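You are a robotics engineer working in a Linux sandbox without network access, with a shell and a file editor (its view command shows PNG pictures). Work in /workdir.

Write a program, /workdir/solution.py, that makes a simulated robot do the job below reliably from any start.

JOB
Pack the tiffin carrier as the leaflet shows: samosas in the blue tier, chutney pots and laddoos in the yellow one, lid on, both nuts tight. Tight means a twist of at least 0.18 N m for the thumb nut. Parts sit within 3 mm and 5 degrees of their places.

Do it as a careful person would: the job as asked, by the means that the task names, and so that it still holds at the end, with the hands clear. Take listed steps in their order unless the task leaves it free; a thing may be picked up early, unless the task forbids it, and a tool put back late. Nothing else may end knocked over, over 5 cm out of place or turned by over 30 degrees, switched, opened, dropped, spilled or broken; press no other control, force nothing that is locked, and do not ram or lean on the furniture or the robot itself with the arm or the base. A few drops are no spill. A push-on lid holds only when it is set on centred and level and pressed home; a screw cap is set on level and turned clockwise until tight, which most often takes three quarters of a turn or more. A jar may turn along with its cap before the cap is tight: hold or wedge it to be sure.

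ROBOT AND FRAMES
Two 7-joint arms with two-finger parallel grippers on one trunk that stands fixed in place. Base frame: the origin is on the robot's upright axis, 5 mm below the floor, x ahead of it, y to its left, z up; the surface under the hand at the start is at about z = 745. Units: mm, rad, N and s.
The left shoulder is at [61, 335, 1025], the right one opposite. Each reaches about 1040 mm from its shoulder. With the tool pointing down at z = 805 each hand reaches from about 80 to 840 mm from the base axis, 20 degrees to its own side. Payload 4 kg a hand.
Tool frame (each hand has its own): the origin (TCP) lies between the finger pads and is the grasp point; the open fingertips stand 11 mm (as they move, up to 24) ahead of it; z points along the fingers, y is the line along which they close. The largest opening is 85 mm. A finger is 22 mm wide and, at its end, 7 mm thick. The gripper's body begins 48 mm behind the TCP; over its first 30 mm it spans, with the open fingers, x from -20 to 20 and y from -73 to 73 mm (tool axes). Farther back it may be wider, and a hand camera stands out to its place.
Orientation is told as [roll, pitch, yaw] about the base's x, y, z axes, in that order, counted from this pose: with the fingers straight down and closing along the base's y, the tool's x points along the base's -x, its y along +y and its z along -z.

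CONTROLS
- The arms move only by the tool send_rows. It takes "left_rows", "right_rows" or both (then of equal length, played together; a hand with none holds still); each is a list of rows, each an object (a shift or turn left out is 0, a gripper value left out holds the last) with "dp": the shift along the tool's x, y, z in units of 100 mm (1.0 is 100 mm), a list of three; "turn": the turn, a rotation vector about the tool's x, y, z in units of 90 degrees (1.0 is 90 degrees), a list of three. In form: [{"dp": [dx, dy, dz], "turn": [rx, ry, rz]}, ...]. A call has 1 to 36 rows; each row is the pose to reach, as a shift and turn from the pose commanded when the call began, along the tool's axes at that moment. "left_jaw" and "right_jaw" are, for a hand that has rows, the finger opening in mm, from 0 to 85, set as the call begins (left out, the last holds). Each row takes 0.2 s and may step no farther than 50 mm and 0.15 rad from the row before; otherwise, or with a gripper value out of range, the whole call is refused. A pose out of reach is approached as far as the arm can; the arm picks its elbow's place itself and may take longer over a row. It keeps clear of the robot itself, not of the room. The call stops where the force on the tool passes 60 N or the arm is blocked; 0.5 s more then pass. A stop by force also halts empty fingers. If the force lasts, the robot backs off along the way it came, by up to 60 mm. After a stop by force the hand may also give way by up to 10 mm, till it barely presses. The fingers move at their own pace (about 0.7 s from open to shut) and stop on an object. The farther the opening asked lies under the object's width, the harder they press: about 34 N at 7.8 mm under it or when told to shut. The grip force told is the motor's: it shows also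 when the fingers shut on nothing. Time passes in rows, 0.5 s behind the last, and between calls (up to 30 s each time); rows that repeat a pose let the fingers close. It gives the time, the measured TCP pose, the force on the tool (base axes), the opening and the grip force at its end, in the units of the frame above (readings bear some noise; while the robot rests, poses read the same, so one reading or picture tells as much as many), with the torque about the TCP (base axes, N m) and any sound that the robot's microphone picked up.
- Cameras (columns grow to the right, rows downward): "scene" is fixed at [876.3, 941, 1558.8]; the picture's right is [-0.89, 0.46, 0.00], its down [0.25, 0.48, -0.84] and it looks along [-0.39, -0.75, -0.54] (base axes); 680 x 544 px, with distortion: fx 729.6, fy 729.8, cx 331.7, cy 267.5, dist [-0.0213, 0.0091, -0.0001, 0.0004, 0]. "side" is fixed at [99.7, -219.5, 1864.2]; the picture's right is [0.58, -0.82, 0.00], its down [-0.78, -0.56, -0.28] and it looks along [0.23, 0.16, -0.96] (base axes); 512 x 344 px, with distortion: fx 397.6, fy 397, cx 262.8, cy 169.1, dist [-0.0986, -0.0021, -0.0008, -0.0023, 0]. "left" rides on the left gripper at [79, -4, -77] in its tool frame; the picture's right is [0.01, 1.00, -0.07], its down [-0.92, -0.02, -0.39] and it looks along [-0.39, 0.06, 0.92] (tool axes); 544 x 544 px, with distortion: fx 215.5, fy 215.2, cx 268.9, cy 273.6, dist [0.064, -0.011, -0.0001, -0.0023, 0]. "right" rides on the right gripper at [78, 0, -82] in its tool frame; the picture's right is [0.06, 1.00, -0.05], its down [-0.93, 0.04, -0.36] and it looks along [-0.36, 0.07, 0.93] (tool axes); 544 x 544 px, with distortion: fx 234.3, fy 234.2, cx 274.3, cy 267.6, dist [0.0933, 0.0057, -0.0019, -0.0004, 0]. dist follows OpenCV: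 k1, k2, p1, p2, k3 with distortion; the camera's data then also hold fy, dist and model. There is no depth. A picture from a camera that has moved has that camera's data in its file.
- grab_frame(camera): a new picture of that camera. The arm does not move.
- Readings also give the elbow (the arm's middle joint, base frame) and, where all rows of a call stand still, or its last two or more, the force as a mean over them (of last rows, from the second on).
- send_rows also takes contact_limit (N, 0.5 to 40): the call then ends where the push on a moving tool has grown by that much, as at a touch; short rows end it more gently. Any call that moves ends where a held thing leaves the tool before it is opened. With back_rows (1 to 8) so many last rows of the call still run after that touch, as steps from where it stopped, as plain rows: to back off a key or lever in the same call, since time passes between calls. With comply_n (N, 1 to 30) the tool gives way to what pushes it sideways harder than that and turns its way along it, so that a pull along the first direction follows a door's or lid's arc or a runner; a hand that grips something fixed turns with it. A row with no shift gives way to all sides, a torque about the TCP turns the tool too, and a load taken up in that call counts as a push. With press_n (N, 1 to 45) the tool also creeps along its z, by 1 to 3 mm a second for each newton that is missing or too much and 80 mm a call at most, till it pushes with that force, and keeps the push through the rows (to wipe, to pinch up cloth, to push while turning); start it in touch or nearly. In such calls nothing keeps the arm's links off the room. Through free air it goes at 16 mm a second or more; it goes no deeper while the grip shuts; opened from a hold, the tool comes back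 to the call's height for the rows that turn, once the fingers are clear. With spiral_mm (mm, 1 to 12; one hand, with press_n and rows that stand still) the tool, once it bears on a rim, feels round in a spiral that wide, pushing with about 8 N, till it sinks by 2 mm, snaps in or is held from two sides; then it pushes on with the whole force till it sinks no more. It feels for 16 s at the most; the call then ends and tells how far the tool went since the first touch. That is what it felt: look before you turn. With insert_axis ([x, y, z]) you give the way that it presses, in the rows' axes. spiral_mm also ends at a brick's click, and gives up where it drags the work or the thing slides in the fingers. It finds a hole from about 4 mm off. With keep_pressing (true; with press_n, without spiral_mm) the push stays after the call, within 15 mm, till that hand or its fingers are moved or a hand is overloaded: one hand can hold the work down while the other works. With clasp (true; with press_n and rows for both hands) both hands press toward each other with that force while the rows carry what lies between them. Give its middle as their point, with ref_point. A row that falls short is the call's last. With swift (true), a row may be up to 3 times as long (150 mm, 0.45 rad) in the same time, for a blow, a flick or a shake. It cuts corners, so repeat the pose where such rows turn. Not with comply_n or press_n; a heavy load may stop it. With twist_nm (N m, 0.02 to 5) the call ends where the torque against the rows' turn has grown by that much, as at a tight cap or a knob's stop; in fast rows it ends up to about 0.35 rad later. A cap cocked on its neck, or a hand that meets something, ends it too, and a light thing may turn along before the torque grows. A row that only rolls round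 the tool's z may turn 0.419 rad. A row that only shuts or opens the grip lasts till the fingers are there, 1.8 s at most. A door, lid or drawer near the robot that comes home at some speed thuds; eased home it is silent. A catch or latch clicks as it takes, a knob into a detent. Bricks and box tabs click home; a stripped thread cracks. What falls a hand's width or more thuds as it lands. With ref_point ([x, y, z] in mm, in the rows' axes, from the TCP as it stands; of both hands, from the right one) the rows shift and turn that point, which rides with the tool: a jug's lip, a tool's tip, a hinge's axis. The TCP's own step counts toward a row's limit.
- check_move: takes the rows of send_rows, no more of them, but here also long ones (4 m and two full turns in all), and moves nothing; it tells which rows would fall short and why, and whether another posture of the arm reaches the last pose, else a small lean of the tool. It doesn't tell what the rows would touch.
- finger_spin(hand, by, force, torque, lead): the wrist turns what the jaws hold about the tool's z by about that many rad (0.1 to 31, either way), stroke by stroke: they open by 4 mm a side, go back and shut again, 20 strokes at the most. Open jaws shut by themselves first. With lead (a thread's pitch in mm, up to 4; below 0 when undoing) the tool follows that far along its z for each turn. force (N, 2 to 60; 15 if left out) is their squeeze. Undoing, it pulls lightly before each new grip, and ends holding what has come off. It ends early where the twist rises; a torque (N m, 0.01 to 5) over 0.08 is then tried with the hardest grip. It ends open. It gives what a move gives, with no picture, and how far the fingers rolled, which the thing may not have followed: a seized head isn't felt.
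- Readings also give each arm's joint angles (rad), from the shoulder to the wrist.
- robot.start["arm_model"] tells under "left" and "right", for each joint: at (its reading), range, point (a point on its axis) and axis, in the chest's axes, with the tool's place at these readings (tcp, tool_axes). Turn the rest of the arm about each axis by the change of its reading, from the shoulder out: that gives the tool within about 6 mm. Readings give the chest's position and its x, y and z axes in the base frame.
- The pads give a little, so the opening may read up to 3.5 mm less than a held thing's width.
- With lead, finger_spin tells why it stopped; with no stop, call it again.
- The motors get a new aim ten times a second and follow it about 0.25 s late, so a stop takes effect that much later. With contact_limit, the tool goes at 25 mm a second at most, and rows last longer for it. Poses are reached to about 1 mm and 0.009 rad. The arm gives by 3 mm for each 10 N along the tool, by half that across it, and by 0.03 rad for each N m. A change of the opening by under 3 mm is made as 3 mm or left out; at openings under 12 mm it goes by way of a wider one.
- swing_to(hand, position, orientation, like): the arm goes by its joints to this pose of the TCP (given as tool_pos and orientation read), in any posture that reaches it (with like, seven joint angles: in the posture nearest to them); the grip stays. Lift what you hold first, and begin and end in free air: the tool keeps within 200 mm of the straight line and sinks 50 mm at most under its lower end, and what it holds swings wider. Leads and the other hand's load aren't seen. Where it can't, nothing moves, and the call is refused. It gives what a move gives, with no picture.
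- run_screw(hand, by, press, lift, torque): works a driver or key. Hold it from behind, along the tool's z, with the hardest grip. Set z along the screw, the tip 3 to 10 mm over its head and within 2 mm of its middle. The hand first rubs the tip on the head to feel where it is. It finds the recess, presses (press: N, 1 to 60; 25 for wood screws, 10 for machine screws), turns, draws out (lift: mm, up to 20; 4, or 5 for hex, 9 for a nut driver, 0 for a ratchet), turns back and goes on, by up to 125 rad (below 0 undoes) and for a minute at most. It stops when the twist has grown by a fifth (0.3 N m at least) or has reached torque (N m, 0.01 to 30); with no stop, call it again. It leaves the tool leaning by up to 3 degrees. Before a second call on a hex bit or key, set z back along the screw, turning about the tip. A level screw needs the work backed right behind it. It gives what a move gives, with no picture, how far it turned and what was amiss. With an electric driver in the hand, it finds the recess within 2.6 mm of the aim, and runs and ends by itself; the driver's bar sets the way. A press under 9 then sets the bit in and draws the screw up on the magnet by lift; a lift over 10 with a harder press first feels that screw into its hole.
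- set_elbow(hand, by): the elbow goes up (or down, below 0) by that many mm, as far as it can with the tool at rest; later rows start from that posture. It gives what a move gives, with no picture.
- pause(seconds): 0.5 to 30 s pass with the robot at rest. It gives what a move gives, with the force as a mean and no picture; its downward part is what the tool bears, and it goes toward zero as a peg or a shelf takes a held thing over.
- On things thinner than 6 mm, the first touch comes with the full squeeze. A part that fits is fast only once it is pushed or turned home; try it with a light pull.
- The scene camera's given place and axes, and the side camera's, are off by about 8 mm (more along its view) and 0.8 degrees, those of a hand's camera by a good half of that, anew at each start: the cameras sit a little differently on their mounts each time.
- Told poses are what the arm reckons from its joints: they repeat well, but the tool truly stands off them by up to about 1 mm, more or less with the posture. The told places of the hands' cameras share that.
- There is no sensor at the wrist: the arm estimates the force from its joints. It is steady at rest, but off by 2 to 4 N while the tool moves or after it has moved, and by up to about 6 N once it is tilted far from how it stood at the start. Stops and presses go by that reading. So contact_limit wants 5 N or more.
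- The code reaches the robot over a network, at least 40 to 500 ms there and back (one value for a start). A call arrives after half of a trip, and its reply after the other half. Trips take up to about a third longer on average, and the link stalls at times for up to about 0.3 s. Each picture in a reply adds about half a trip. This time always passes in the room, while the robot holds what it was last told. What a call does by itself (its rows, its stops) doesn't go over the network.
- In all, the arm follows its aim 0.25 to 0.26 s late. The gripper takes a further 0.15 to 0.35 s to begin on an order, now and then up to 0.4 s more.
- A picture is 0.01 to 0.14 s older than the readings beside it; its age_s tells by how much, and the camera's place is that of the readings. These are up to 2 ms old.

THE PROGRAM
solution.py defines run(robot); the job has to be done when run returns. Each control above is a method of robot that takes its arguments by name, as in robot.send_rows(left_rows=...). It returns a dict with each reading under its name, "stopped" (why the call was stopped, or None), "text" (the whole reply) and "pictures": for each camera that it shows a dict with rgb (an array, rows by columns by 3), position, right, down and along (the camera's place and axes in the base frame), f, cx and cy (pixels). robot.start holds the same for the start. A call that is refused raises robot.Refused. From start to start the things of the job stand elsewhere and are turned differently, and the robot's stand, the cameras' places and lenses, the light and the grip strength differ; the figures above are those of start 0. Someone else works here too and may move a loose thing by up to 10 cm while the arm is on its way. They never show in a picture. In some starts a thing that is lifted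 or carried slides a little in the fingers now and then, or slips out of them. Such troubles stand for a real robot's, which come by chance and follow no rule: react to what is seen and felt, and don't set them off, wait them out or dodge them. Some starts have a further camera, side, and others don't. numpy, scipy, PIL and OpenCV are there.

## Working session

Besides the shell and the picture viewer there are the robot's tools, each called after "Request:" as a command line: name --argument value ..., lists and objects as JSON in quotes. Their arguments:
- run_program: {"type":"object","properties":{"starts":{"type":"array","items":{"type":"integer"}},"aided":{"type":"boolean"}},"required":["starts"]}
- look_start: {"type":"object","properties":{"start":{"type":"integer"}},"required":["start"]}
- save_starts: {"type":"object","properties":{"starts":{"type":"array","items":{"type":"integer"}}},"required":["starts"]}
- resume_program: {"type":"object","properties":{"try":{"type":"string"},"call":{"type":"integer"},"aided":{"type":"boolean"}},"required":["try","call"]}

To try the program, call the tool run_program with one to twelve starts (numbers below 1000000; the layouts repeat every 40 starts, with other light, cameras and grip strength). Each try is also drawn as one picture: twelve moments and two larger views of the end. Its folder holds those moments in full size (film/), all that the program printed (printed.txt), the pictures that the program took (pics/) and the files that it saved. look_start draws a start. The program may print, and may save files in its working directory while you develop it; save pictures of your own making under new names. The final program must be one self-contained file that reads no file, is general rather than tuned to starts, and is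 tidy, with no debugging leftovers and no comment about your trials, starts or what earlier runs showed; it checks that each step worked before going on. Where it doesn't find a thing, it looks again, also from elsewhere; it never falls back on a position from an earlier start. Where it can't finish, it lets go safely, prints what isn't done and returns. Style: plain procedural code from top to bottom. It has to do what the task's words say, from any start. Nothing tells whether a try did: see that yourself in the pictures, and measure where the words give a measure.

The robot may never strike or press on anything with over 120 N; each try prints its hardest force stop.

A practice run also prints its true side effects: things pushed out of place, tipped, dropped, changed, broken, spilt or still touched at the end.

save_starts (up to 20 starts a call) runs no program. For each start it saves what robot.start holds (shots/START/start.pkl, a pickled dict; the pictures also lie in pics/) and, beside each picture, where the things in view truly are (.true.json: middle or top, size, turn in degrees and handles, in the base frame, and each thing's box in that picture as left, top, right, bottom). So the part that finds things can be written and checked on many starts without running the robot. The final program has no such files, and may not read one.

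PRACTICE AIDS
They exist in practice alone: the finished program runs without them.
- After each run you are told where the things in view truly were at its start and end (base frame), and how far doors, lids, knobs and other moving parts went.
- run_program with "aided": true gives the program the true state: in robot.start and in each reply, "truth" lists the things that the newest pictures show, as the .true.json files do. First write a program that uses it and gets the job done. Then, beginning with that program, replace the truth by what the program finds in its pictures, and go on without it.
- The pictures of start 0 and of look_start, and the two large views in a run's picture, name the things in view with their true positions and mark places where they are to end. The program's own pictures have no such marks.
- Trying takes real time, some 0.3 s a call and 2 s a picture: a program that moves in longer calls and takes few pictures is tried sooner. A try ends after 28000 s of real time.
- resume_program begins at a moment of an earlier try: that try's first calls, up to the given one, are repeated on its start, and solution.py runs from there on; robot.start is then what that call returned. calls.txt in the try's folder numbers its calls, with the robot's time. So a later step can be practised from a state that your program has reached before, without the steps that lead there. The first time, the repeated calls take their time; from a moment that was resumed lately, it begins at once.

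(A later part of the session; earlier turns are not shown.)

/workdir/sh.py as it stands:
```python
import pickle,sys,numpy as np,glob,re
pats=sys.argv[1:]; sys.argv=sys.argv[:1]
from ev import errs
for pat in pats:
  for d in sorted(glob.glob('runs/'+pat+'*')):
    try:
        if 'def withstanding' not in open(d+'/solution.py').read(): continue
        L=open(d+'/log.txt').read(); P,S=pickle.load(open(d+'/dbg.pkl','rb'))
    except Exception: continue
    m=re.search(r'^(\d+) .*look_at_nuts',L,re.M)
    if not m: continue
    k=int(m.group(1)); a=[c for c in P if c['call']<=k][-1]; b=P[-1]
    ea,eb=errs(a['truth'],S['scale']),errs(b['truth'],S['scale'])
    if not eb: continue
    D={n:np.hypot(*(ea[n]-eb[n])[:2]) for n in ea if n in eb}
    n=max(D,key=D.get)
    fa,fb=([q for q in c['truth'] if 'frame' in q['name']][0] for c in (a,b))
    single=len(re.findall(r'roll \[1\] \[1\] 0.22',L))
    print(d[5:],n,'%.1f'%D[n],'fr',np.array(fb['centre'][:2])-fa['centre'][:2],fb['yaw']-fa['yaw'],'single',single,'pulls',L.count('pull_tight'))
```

Request:
run_program --starts '[61,63,64,66,67,68,69,105,162,170]' --aided true

```text
start 61: the program ran to its end; ended at 1260 s after 813 calls; force stops 0; side effects: none; picture: runs/062_start61/film.png
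truly, at the start (base frame, mm): tiffin frame middle [612.0, -138.0, 810.0], turned -99.0 degrees; blue tier middle [435.0, -389.0, 777.0], turned 156.0 degrees; yellow tier middle [664.0, -473.0, 777.0], turned -38.0 degrees; samosa middle [478.0, 23.0, 767.0], turned 178.0 degrees; samosa middle [459.0, -73.0, 767.0], turned 118.0 degrees; samosa middle [439.0, -159.0, 767.0], turned 33.0 degrees; samosa middle [448.0, -222.0, 767.0], turned -17.0 degrees; chutney pot middle [444.0, 116.0, 773.0], turned 45.0 degrees; laddoo middle [572.0, 91.0, 772.0], turned 47.0 degrees; chutney pot middle [574.0, 290.0, 765.0], turned -58.0 degrees; laddoo middle [463.0, 226.0, 772.0], turned -67.0 degrees; tiffin lid middle [686.0, 118.0, 776.0], turned -95.0 degrees; thumb nut middle [725.0, -191.0, 764.0], turned 134.0 degrees; thumb nut middle [644.0, -296.0, 764.0], turned 86.0 degrees; grey pastry board middle [569.0, -130.0, 753.0], turned -96.0 degrees
truly, at the end (base frame, mm): tiffin frame middle [579.0, -45.0, 810.0], turned -102.0 degrees; blue tier middle [578.0, -45.0, 784.0], turned -102.0 degrees; yellow tier middle [579.0, -45.0, 825.0], turned 78.0 degrees; samosa middle [553.0, -15.0, 779.0], turned 153.0 degrees; samosa middle [604.0, -88.0, 779.0], turned -148.0 degrees; samosa middle [542.0, -63.0, 779.0], turned 4.0 degrees; samosa middle [608.0, -17.0, 779.0], turned 62.0 degrees; chutney pot middle [603.0, -82.0, 824.0], turned 36.0 degrees; laddoo middle [542.0, -68.0, 824.0], turned -36.0 degrees; chutney pot middle [555.0, -8.0, 824.0], turned -116.0 degrees; laddoo middle [615.0, -21.0, 824.0], turned -90.0 degrees; tiffin lid middle [579.0, -45.0, 864.0], turned -102.0 degrees; thumb nut middle [561.0, -130.0, 857.0], turned -177.0 degrees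; thumb nut middle [597.0, 40.0, 857.0], turned -173.0 degrees; grey pastry board middle [569.0, -130.0, 753.0], turned -96.0 degrees
The tiffin carrier is packed and both nuts are tight.
cpu 32 (-482.2, 802) (410.0, 13) {'elbow!': 4, 'set_down': 1, 'settle': 15}

start 63: the program ran to its end; ended at 1834 s after 1418 calls; force stops 0; side effects: none; picture: runs/062_start63/film.png
truly, at the start (base frame, mm): tiffin frame middle [530.0, -22.0, 805.0], turned -84.0 degrees; blue tier middle [586.0, -304.0, 771.0], turned 98.0 degrees; yellow tier middle [396.0, -300.0, 771.0], turned 160.0 degrees; samosa middle [625.0, 33.0, 762.0], turned 15.0 degrees; samosa middle [368.0, 6.0, 762.0], turned -85.0 degrees; samosa middle [405.0, -58.0, 762.0], turned 45.0 degrees; samosa middle [333.0, -171.0, 762.0], turned -63.0 degrees; chutney pot middle [289.0, 312.0, 767.0], turned 168.0 degrees; laddoo middle [321.0, 86.0, 767.0], turned -44.0 degrees; chutney pot middle [356.0, 180.0, 767.0], turned -71.0 degrees; laddoo middle [420.0, 366.0, 759.0], turned -40.0 degrees; tiffin lid middle [542.0, 236.0, 771.0], turned -162.0 degrees; thumb nut middle [432.0, 105.0, 758.0], turned -66.0 degrees; thumb nut middle [327.0, -51.0, 758.0], turned 168.0 degrees; grey pastry board middle [475.0, -32.0, 747.0], turned -85.0 degrees; tiffin carrier leaflet middle [838.0, -66.0, 873.0], turned -95.0 degrees
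truly, at the end (base frame, mm): tiffin frame middle [529.0, -22.0, 805.0], turned -86.0 degrees; blue tier middle [529.0, -22.0, 779.0], turned 95.0 degrees; yellow tier middle [529.0, -22.0, 819.0], turned -86.0 degrees; samosa middle [507.0, -56.0, 773.0], turned -100.0 degrees; samosa middle [555.0, -51.0, 773.0], turned 109.0 degrees; samosa middle [502.0, 8.0, 773.0], turned -71.0 degrees; samosa middle [549.0, 13.0, 773.0], turned 80.0 degrees; chutney pot middle [562.0, -51.0, 819.0], turned -177.0 degrees; laddoo middle [558.0, 12.0, 819.0], turned -41.0 degrees; chutney pot middle [496.0, 7.0, 819.0], turned -176.0 degrees; laddoo middle [501.0, -55.0, 819.0], turned -88.0 degrees; tiffin lid middle [530.0, -22.0, 859.0], turned 95.0 degrees; thumb nut middle [536.0, -109.0, 852.0], turned -43.0 degrees; thumb nut middle [522.0, 65.0, 852.0], turned -101.0 degrees; grey pastry board middle [475.0, -32.0, 747.0], turned -85.0 degrees
The tiffin carrier is packed and both nuts are tight.
cpu 31 (-470.1, 31) (387.0, 1335) {'elbow!': 5, 'settle': 17, 'pick_up!': 2, 'set_down': 1}

start 64: the program ran to its end; ended at 2015 s after 1219 calls; force stops 0; side effects: none; picture: runs/062_start64/film.png
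truly, at the start (base frame, mm): tiffin frame middle [623.0, -153.0, 804.0], turned -85.0 degrees; blue tier middle [600.0, -431.0, 770.0], turned -102.0 degrees; yellow tier middle [419.0, -348.0, 770.0], turned 108.0 degrees; samosa middle [357.0, 102.0, 760.0], turned -148.0 degrees; samosa middle [345.0, -13.0, 760.0], turned 50.0 degrees; samosa middle [346.0, -84.0, 760.0], turned 31.0 degrees; samosa middle [422.0, -227.0, 760.0], turned -175.0 degrees; chutney pot middle [491.0, 273.0, 765.0], turned 135.0 degrees; laddoo middle [471.0, 2.0, 765.0], turned 45.0 degrees; chutney pot middle [442.0, 203.0, 765.0], turned 61.0 degrees; laddoo middle [519.0, 17.0, 765.0], turned -14.0 degrees; tiffin lid middle [571.0, 143.0, 769.0], turned 135.0 degrees; thumb nut middle [335.0, 263.0, 756.0], turned 29.0 degrees; thumb nut middle [492.0, -90.0, 756.0], turned 132.0 degrees; grey pastry board middle [501.0, -95.0, 745.0], turned -88.0 degrees; tiffin carrier leaflet middle [870.0, -94.0, 869.0], turned -97.0 degrees
truly, at the end (base frame, mm): tiffin frame middle [518.0, -111.0, 804.0], turned -92.0 degrees; blue tier middle [518.0, -110.0, 777.0], turned -92.0 degrees; yellow tier middle [518.0, -110.0, 819.0], turned 88.0 degrees; samosa middle [545.0, -77.0, 771.0], turned 75.0 degrees; samosa middle [486.0, -134.0, 771.0], turned 11.0 degrees; samosa middle [495.0, -76.0, 771.0], turned -77.0 degrees; samosa middle [551.0, -148.0, 771.0], turned -137.0 degrees; chutney pot middle [548.0, -143.0, 818.0], turned 126.0 degrees; laddoo middle [486.0, -140.0, 818.0], turned -61.0 degrees; chutney pot middle [487.0, -77.0, 818.0], turned 37.0 degrees; laddoo middle [550.0, -80.0, 818.0], turned -4.0 degrees; tiffin lid middle [519.0, -111.0, 859.0], turned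 88.0 degrees; thumb nut middle [515.0, -200.0, 852.0], turned -40.0 degrees; thumb nut middle [521.0, -21.0, 852.0], turned -9.0 degrees; grey pastry board middle [501.0, -95.0, 745.0], turned -88.0 degrees
The tiffin carrier is packed and both nuts are tight.
cpu 35 (-521.9, 1205) (419.0, 11) {'elbow!': 5, 'set_down': 8, 'settle': 16, 'pick_up!': 2, 'look_round': 1, 'put_into_carrier!': 1}

start 66: the program ran to its end; ended at 1217 s after 743 calls; force stops 0; side effects: none; picture: runs/062_start66/film.png
truly, at the start (base frame, mm): tiffin frame middle [516.0, -148.0, 812.0], turned 57.0 degrees; blue tier middle [364.0, -407.0, 778.0], turned -9.0 degrees; yellow tier middle [596.0, -420.0, 778.0], turned -173.0 degrees; samosa middle [381.0, 68.0, 768.0], turned 164.0 degrees; samosa middle [346.0, -3.0, 768.0], turned 7.0 degrees; samosa middle [361.0, -152.0, 768.0], turned -132.0 degrees; samosa middle [342.0, -208.0, 768.0], turned -120.0 degrees; chutney pot middle [449.0, 169.0, 773.0], turned 96.0 degrees; laddoo middle [470.0, 233.0, 773.0], turned -120.0 degrees; chutney pot middle [368.0, 311.0, 765.0], turned 61.0 degrees; laddoo middle [361.0, 199.0, 773.0], turned 39.0 degrees; tiffin lid middle [565.0, 147.0, 777.0], turned 107.0 degrees; thumb nut middle [450.0, 61.0, 764.0], turned 167.0 degrees; thumb nut middle [669.0, -183.0, 758.0], turned 66.0 degrees; grey pastry board middle [485.0, -102.0, 753.0], turned -93.0 degrees; tiffin carrier leaflet middle [833.0, -66.0, 890.0], turned -91.0 degrees
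truly, at the end (base frame, mm): tiffin frame middle [505.0, -132.0, 812.0], turned 62.0 degrees; blue tier middle [505.0, -131.0, 786.0], turned 62.0 degrees; yellow tier middle [505.0, -131.0, 827.0], turned -118.0 degrees; samosa middle [542.0, -114.0, 780.0], turned 48.0 degrees; samosa middle [522.0, -170.0, 780.0], turned -44.0 degrees; samosa middle [469.0, -148.0, 780.0], turned -132.0 degrees; samosa middle [491.0, -83.0, 780.0], turned 17.0 degrees; chutney pot middle [492.0, -87.0, 827.0], turned 47.0 degrees; laddoo middle [462.0, -144.0, 826.0], turned 149.0 degrees; chutney pot middle [520.0, -175.0, 827.0], turned -23.0 degrees; laddoo middle [549.0, -118.0, 826.0], turned 28.0 degrees; tiffin lid middle [506.0, -131.0, 868.0], turned 62.0 degrees; thumb nut middle [463.0, -211.0, 861.0], turned -20.0 degrees; thumb nut middle [547.0, -52.0, 861.0], turned -17.0 degrees; grey pastry board middle [485.0, -102.0, 753.0], turned -93.0 degrees
The tiffin carrier is packed and both nuts are tight.
cpu 33 (-519.0, 686) (416.2, 11) {'elbow!': 5, 'set_down': 3, 'settle': 20}

start 67: the program ran to its end; ended at 1646 s after 1140 calls; force stops 0; side effects: none; picture: runs/062_start67/film.png
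truly, at the start (base frame, mm): tiffin frame middle [756.0, -221.0, 797.0], turned 132.0 degrees; blue tier middle [781.0, -438.0, 762.0], turned -132.0 degrees; yellow tier middle [579.0, -484.0, 762.0], turned -95.0 degrees; samosa middle [642.0, -3.0, 753.0], turned -78.0 degrees; samosa middle [578.0, -80.0, 753.0], turned -169.0 degrees; samosa middle [604.0, -160.0, 753.0], turned -100.0 degrees; samosa middle [547.0, -226.0, 753.0], turned 75.0 degrees; chutney pot middle [729.0, 7.0, 758.0], turned -94.0 degrees; laddoo middle [655.0, 117.0, 758.0], turned -110.0 degrees; chutney pot middle [580.0, 218.0, 758.0], turned 98.0 degrees; laddoo middle [686.0, 172.0, 758.0], turned 131.0 degrees; tiffin lid middle [814.0, 169.0, 762.0], turned 69.0 degrees; thumb nut middle [680.0, 252.0, 742.0], turned -86.0 degrees; thumb nut middle [798.0, -36.0, 749.0], turned 26.0 degrees; grey pastry board middle [683.0, -146.0, 738.0], turned -94.0 degrees
truly, at the end (base frame, mm): tiffin frame middle [593.0, -22.0, 797.0], turned 119.0 degrees; blue tier middle [593.0, -21.0, 770.0], turned -61.0 degrees; yellow tier middle [593.0, -21.0, 812.0], turned -61.0 degrees; samosa middle [555.0, -4.0, 764.0], turned -45.0 degrees; samosa middle [609.0, 16.0, 764.0], turned -137.0 degrees; samosa middle [631.0, -36.0, 764.0], turned 135.0 degrees; samosa middle [576.0, -59.0, 764.0], turned 46.0 degrees; chutney pot middle [636.0, -34.0, 811.0], turned -131.0 degrees; laddoo middle [580.0, -64.0, 811.0], turned -96.0 degrees; chutney pot middle [548.0, -8.0, 811.0], turned 64.0 degrees; laddoo middle [604.0, 22.0, 811.0], turned 49.0 degrees; tiffin lid middle [593.0, -21.0, 853.0], turned -61.0 degrees; thumb nut middle [637.0, -100.0, 846.0], turned 180.0 degrees; thumb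 nut middle [549.0, 57.0, 846.0], turned 154.0 degrees; grey pastry board middle [684.0, -146.0, 738.0], turned -94.0 degrees
The tiffin carrier is packed and both nuts are tight.
cpu 37 (-451.2, 1125) (441.9, 1002) {'elbow!': 3, 'set_down': 6, 'pick_up!': 6, 'look_round': 2, 'settle': 15, 'put_into_carrier!': 1, 'locate!': 1}

start 68: the program ran to its end; ended at 1856 s after 1187 calls; force stops 0; side effects: none; picture: runs/062_start68/film.png
truly, at the start (base frame, mm): tiffin frame middle [687.0, -107.0, 795.0], turned 8.0 degrees; blue tier middle [575.0, -438.0, 761.0], turned -38.0 degrees; yellow tier middle [768.0, -402.0, 761.0], turned 29.0 degrees; samosa middle [564.0, 3.0, 751.0], turned -79.0 degrees; samosa middle [679.0, -287.0, 751.0], turned -167.0 degrees; samosa middle [540.0, -154.0, 751.0], turned 10.0 degrees; samosa middle [497.0, -250.0, 751.0], turned 98.0 degrees; chutney pot middle [555.0, -88.0, 756.0], turned -92.0 degrees; laddoo middle [447.0, 186.0, 756.0], turned 40.0 degrees; chutney pot middle [558.0, 201.0, 756.0], turned 166.0 degrees; laddoo middle [536.0, 296.0, 749.0], turned -180.0 degrees; tiffin lid middle [715.0, 128.0, 760.0], turned -25.0 degrees; thumb nut middle [826.0, -31.0, 740.0], turned 117.0 degrees; thumb nut middle [619.0, -267.0, 748.0], turned 103.0 degrees; grey pastry board middle [636.0, -140.0, 736.0], turned -85.0 degrees
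truly, at the end (base frame, mm): tiffin frame middle [591.0, 18.0, 795.0], turned 118.0 degrees; blue tier middle [591.0, 18.0, 768.0], turned -62.0 degrees; yellow tier middle [592.0, 17.0, 809.0], turned 118.0 degrees; samosa middle [637.0, 3.0, 763.0], turned -106.0 degrees; samosa middle [606.0, 66.0, 763.0], turned -15.0 degrees; samosa middle [545.0, 32.0, 763.0], turned 71.0 degrees; samosa middle [577.0, -29.0, 763.0], turned 161.0 degrees; chutney pot middle [634.0, 4.0, 809.0], turned -1.0 degrees; laddoo middle [579.0, -25.0, 808.0], turned 27.0 degrees; chutney pot middle [550.0, 31.0, 809.0], turned 150.0 degrees; laddoo middle [604.0, 59.0, 808.0], turned 152.0 degrees; tiffin lid middle [591.0, 17.0, 849.0], turned -62.0 degrees; thumb nut middle [632.0, -61.0, 843.0], turned -77.0 degrees; thumb nut middle [550.0, 96.0, 843.0], turned 119.0 degrees; grey pastry board middle [636.0, -140.0, 736.0], turned -85.0 degrees
The tiffin carrier is packed and both nuts are tight.
cpu 36 (-462.1, 1182) (417.9, 12) {'elbow!': 6, 'set_down': 4, 'settle': 16}

start 69: the program ran to its end; ended at 1640 s after 1301 calls; force stops 0; side effects: none; picture: runs/062_start69/film.png
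truly, at the start (base frame, mm): tiffin frame middle [558.0, -168.0, 805.0], turned -89.0 degrees; blue tier middle [394.0, -427.0, 771.0], turned -126.0 degrees; yellow tier middle [596.0, 70.0, 771.0], turned -141.0 degrees; samosa middle [379.0, -62.0, 761.0], turned -97.0 degrees; samosa middle [376.0, -147.0, 761.0], turned 155.0 degrees; samosa middle [410.0, 43.0, 761.0], turned 17.0 degrees; samosa middle [412.0, -244.0, 761.0], turned -177.0 degrees; chutney pot middle [386.0, 156.0, 766.0], turned -169.0 degrees; laddoo middle [480.0, 58.0, 766.0], turned 98.0 degrees; chutney pot middle [391.0, 232.0, 764.0], turned -124.0 degrees; laddoo middle [495.0, 255.0, 758.0], turned 86.0 degrees; tiffin lid middle [643.0, -500.0, 770.0], turned -140.0 degrees; thumb nut middle [462.0, -22.0, 758.0], turned 175.0 degrees; thumb nut middle [343.0, -305.0, 758.0], turned 99.0 degrees; grey pastry board middle [493.0, -171.0, 746.0], turned -94.0 degrees
truly, at the end (base frame, mm): tiffin frame middle [511.0, -121.0, 805.0], turned -88.0 degrees; blue tier middle [511.0, -120.0, 778.0], turned -88.0 degrees; yellow tier middle [511.0, -120.0, 819.0], turned -88.0 degrees; samosa middle [479.0, -97.0, 772.0], turned 167.0 degrees; samosa middle [537.0, -151.0, 772.0], turned 107.0 degrees; samosa middle [535.0, -86.0, 772.0], turned 77.0 degrees; samosa middle [480.0, -145.0, 772.0], turned 16.0 degrees; chutney pot middle [544.0, -151.0, 819.0], turned -156.0 degrees; laddoo middle [481.0, -153.0, 818.0], turned 91.0 degrees; chutney pot middle [478.0, -89.0, 819.0], turned -175.0 degrees; laddoo middle [541.0, -89.0, 818.0], turned 48.0 degrees; tiffin lid middle [511.0, -121.0, 859.0], turned -89.0 degrees; thumb nut middle [514.0, -209.0, 858.0], turned 131.0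 degrees; thumb nut middle [508.0, -33.0, 858.0], turned 146.0 degrees; grey pastry board middle [493.0, -171.0, 746.0], turned -94.0 degrees
Not done: the nuts on their rods; both nuts tight
cpu 55 (-465.1, 34) (467.1, 1099) {'elbow!': 3, 'set_down': 4, 'settle': 20, 'locate!': 20, 'pick_up!': 10, 'look_round': 6, 'search': 7, 'pack!': 1}

start 105: the program ran to its end; ended at 1373 s after 927 calls; force stops 0; side effects: none; picture: runs/062_start105/film.png
truly, at the start (base frame, mm): tiffin frame middle [483.0, -191.0, 813.0], turned -100.0 degrees; blue tier middle [320.0, -543.0, 779.0], turned 158.0 degrees; yellow tier middle [576.0, 19.0, 779.0], turned -171.0 degrees; samosa middle [431.0, -21.0, 769.0], turned 147.0 degrees; samosa middle [335.0, -95.0, 769.0], turned 171.0 degrees; samosa middle [596.0, -280.0, 769.0], turned -22.0 degrees; samosa middle [357.0, -240.0, 769.0], turned -5.0 degrees; chutney pot middle [453.0, 88.0, 774.0], turned 64.0 degrees; laddoo middle [386.0, 177.0, 774.0], turned 87.0 degrees; chutney pot middle [348.0, -15.0, 774.0], turned 79.0 degrees; laddoo middle [329.0, 184.0, 774.0], turned 16.0 degrees; tiffin lid middle [540.0, -432.0, 778.0], turned 8.0 degrees; thumb nut middle [309.0, 43.0, 765.0], turned 34.0 degrees; thumb nut middle [328.0, -332.0, 765.0], turned -117.0 degrees; grey pastry board middle [447.0, -197.0, 754.0], turned -95.0 degrees; tiffin carrier leaflet middle [836.0, -185.0, 880.0], turned -92.0 degrees
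truly, at the end (base frame, mm): tiffin frame middle [460.0, -167.0, 813.0], turned -100.0 degrees; blue tier middle [459.0, -167.0, 787.0], turned -100.0 degrees; yellow tier middle [460.0, -167.0, 828.0], turned -100.0 degrees; samosa middle [429.0, -195.0, 781.0], turned -117.0 degrees; samosa middle [431.0, -136.0, 781.0], turned 155.0 degrees; samosa middle [499.0, -137.0, 781.0], turned -55.0 degrees; samosa middle [487.0, -208.0, 781.0], turned -144.0 degrees; chutney pot middle [433.0, -129.0, 827.0], turned 46.0 degrees; laddoo middle [497.0, -142.0, 827.0], turned 109.0 degrees; chutney pot middle [486.0, -205.0, 828.0], turned 73.0 degrees; laddoo middle [424.0, -193.0, 827.0], turned -32.0 degrees; tiffin lid middle [460.0, -166.0, 869.0], turned 80.0 degrees; thumb nut middle [475.0, -79.0, 862.0], turned 3.0 degrees; thumb nut middle [445.0, -256.0, 862.0], turned -128.0 degrees; grey pastry board middle [447.0, -197.0, 754.0], turned -94.0 degrees; red tray middle [675.0, 609.0, 760.0], turned -109.0 degrees
The tiffin carrier is packed and both nuts are tight.
cpu 33 (-563.0, 863) (386.1, 15) {'elbow!': 5, 'set_down': 1, 'settle': 16}

start 162: the program ran to its end; ended at 1795 s after 1089 calls; force stops 0; side effects: none; picture: runs/062_start162/film.png
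truly, at the start (base frame, mm): tiffin frame middle [555.0, -103.0, 794.0], turned -95.0 degrees; blue tier middle [599.0, 239.0, 761.0], turned -109.0 degrees; yellow tier middle [584.0, -441.0, 761.0], turned 33.0 degrees; samosa middle [415.0, 59.0, 752.0], turned 168.0 degrees; samosa middle [430.0, -44.0, 752.0], turned -15.0 degrees; samosa middle [388.0, -141.0, 752.0], turned 13.0 degrees; samosa middle [405.0, -240.0, 752.0], turned -170.0 degrees; chutney pot middle [525.0, 65.0, 757.0], turned -158.0 degrees; laddoo middle [596.0, 58.0, 757.0], turned -153.0 degrees; chutney pot middle [392.0, 243.0, 757.0], turned -88.0 degrees; laddoo middle [444.0, 319.0, 749.0], turned -165.0 degrees; tiffin lid middle [360.0, -409.0, 761.0], turned -111.0 degrees; thumb nut middle [374.0, 120.0, 748.0], turned 138.0 degrees; thumb nut middle [629.0, -166.0, 748.0], turned 99.0 degrees; grey pastry board middle [479.0, -118.0, 737.0], turned -91.0 degrees
truly, at the end (base frame, mm): tiffin frame middle [544.0, -89.0, 794.0], turned -95.0 degrees; blue tier middle [544.0, -89.0, 769.0], turned -95.0 degrees; yellow tier middle [545.0, -89.0, 809.0], turned 85.0 degrees; samosa middle [571.0, -58.0, 763.0], turned 70.0 degrees; samosa middle [524.0, -56.0, 763.0], turned -79.0 degrees; samosa middle [573.0, -117.0, 763.0], turned -20.0 degrees; samosa middle [508.0, -120.0, 763.0], turned 129.0 degrees; chutney pot middle [573.0, -123.0, 808.0], turned -155.0 degrees; laddoo middle [512.0, -116.0, 808.0], turned -160.0 degrees; chutney pot middle [517.0, -55.0, 808.0], turned -105.0 degrees; laddoo middle [578.0, -61.0, 808.0], turned -46.0 degrees; tiffin lid middle [545.0, -89.0, 848.0], turned -95.0 degrees; thumb nut middle [551.0, -3.0, 841.0], turned 19.0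 degrees; thumb nut middle [537.0, -175.0, 841.0], turned 29.0 degrees; grey pastry board middle [479.0, -118.0, 737.0], turned -91.0 degrees
The tiffin carrier is packed and both nuts are tight.
cpu 34 (-521.1, 1075) (697.1, 729) {'elbow!': 5, 'set_down': 3, 'settle': 20, 'locate!': 2, 'pick_up!': 2}

start 170: the program ran to its end; ended at 1722 s after 1012 calls; force stops 0; side effects: none; picture: runs/062_start170/film.png
truly, at the start (base frame, mm): tiffin frame middle [729.0, -94.0, 808.0], turned -97.0 degrees; blue tier middle [583.0, -344.0, 773.0], turned 15.0 degrees; yellow tier middle [830.0, -414.0, 773.0], turned 163.0 degrees; samosa middle [640.0, 76.0, 763.0], turned 164.0 degrees; samosa middle [593.0, -16.0, 763.0], turned -159.0 degrees; samosa middle [804.0, -295.0, 763.0], turned -153.0 degrees; samosa middle [566.0, -189.0, 763.0], turned 91.0 degrees; chutney pot middle [688.0, 307.0, 766.0], turned 61.0 degrees; laddoo middle [699.0, 162.0, 769.0], turned 64.0 degrees; chutney pot middle [638.0, 194.0, 769.0], turned -136.0 degrees; laddoo middle [644.0, 140.0, 769.0], turned -113.0 degrees; tiffin lid middle [814.0, 153.0, 773.0], turned -137.0 degrees; thumb nut middle [567.0, 192.0, 760.0], turned -173.0 degrees; thumb nut middle [755.0, -211.0, 760.0], turned 11.0 degrees; grey pastry board middle [695.0, -83.0, 748.0], turned -96.0 degrees
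truly, at the end (base frame, mm): tiffin frame middle [605.0, -5.0, 808.0], turned -97.0 degrees; blue tier middle [605.0, -4.0, 781.0], turned 83.0 degrees; yellow tier middle [604.0, -5.0, 822.0], turned -97.0 degrees; samosa middle [640.0, 17.0, 775.0], turned -171.0 degrees; samosa middle [565.0, -34.0, 775.0], turned 127.0 degrees; samosa middle [576.0, 26.0, 775.0], turned 157.0 degrees; samosa middle [625.0, -41.0, 775.0], turned 97.0 degrees; chutney pot middle [632.0, -41.0, 822.0], turned -90.0 degrees; laddoo middle [569.0, -32.0, 822.0], turned 119.0 degrees; chutney pot middle [576.0, 31.0, 822.0], turned -130.0 degrees; laddoo middle [638.0, 23.0, 822.0], turned 57.0 degrees; tiffin lid middle [605.0, -5.0, 863.0], turned -97.0 degrees; thumb nut middle [617.0, 84.0, 857.0], turned -104.0 degrees; thumb nut middle [593.0, -94.0, 856.0], turned 60.0 degrees
The tiffin carrier is packed and both nuts are tight.
cpu 34 (-480.1, 31) (477.0, 671) {'elbow!': 3, 'set_down': 6, 'settle': 15, 'pick_up!': 2, 'look_round': 2, 'set_down!': 1, 'unwind': 1}
```

```bash
cd /workdir; python3 ev.py 062; python3 sh.py 062 | awk '{printf "%s ",$3}'; echo; grep -E "thud|left the tool|SHORT|blocked|stops so" runs/062*/log.txt | sed 's/  */ /g; s/runs.062_//; s/.log.txt//' | cut -c1-160
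```

```text
062_start105 s 0.9/1 s 0.7/1 s 0.9/2 s 1.2/0 c 0.9/0 c 0.9/0 l 1.3/0 l 0.8/0
  call 367 s315 [0.7 2.3 1.  0. ] -> [-0.7  0.5 -2.   0. ]
062_start162 s 1.7/1 s 1.2/0 s 1.9/0 s 0.9/1 c 0.9/0 c 0.7/0 l 0.1/0 l 0.2/0
062_start170 s 0.8/1 s 1.5/1 s 0.8/1 s 2.0/1 c 0.3/0 c 0.3/0 l 1.4/0 l 0.8/0
062_start61 s 1.6/1 s 1.2/1 s 1.2/0 s 1.4/1 c 1.1/0 c 0.8/0 l 0.6/0 l 0.9/0
062_start63 s 0.9/1 s 0.7/0 s 0.7/0 s 2.1/1 c 0.8/0 c 0.5/0 l 0.9/0 l 0.4/0
062_start64 s 1.3/0 s 1.9/0 s 1.8/2 s 1.6/2 c 0.6/0 c 0.3/0 l 1.2/0 l 0.3/0
062_start66 s 1.6/1 s 1.2/0 s 1.0/1 s 0.9/1 c 0.3/0 c 1.5/0 l 0.9/0 l 0.6/0
062_start67 s 0.7/1 s 0.6/1 s 0.7/2 s 1.2/1 c 0.8/0 c 0.6/0 l 0.8/0 l 0.7/0
062_start68 s 1.0/0 s 1.0/2 s 1.0/2 s 0.9/1 c 0.6/0 c 0.8/0 l 0.4/0 l 0.6/0
062_start69 s 0.2/0 s 1.3/0 s 1.1/1 s 1.0/0 c 0.8/0 c 0.8/0 l 0.7/0 l 1.3/0
1.5 1.0 1.4 1.2 1.5 0.8 1.4 1.4 1.3 
start170:494 751 p96 . r {} [764.7, -455.2, 831.4] F [-2.6, 0.5, -1.3] T 0.11 w 0.0 51.1 stopped in row 5 (right hand): the held thing left the tool; the comman
start170:859 1297 p166 . r {} [592.8, -187.4, 856.0] F [-0.5, 1.9, -0.9] T 0.3 w 21.1 0.0 heard: thud stopped in row 10 (right hand): the held thing left the to
start170:859 1300 p166 SHORT right [ 592.2 -186.7 825.9] [ 592.8 -187.4 856. ] [ 0.3 3.5 -0.3] [0.197, 0.796, 0.082, 1.309, -0.271, 1.133, -1.058] True 4.35
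start64:998 1509 p148 . l {} [446.4, 80.1, 922.5] F [-2.2, 2.6, -1.8] T 0.0 w 22.1 0.0 stopped in row 5 (left hand): the held thing left the tool; the commanded
start64:998 1511 p148 SHORT left [568.6 -51.7 922.6] [446.4 80.1 922.5] [-1. -7.5 2.5] [0.152, 0.564, -0.649, 1.642, 0.386, 1.059, 1.955] True 0.91
start67:193 276 p52 . r {} [704.7, -435.4, 820.3] F [-2.6, 1.6, 0.3] T 0.09 w 0.0 51.3 stopped in row 5 (right hand): the held thing left the tool; the commande
start67:917 1166 p155 . l {} [807.6, 166.9, 917.6] F [-0.4, 0.7, -1.0] T 0.03 w 0.0 51.0 stopped in row 6 (left hand): the held thing left the tool; the command
start67:917 1168 p155 SHORT left [ 475.6 -104.3 916.7] [807.6 166.9 917.6] [ 0.1 -1.8 -863.4] [0.267, 1.157, 0.007, 0.339, 0.124, 1.431, 0.093] False 4.56
```

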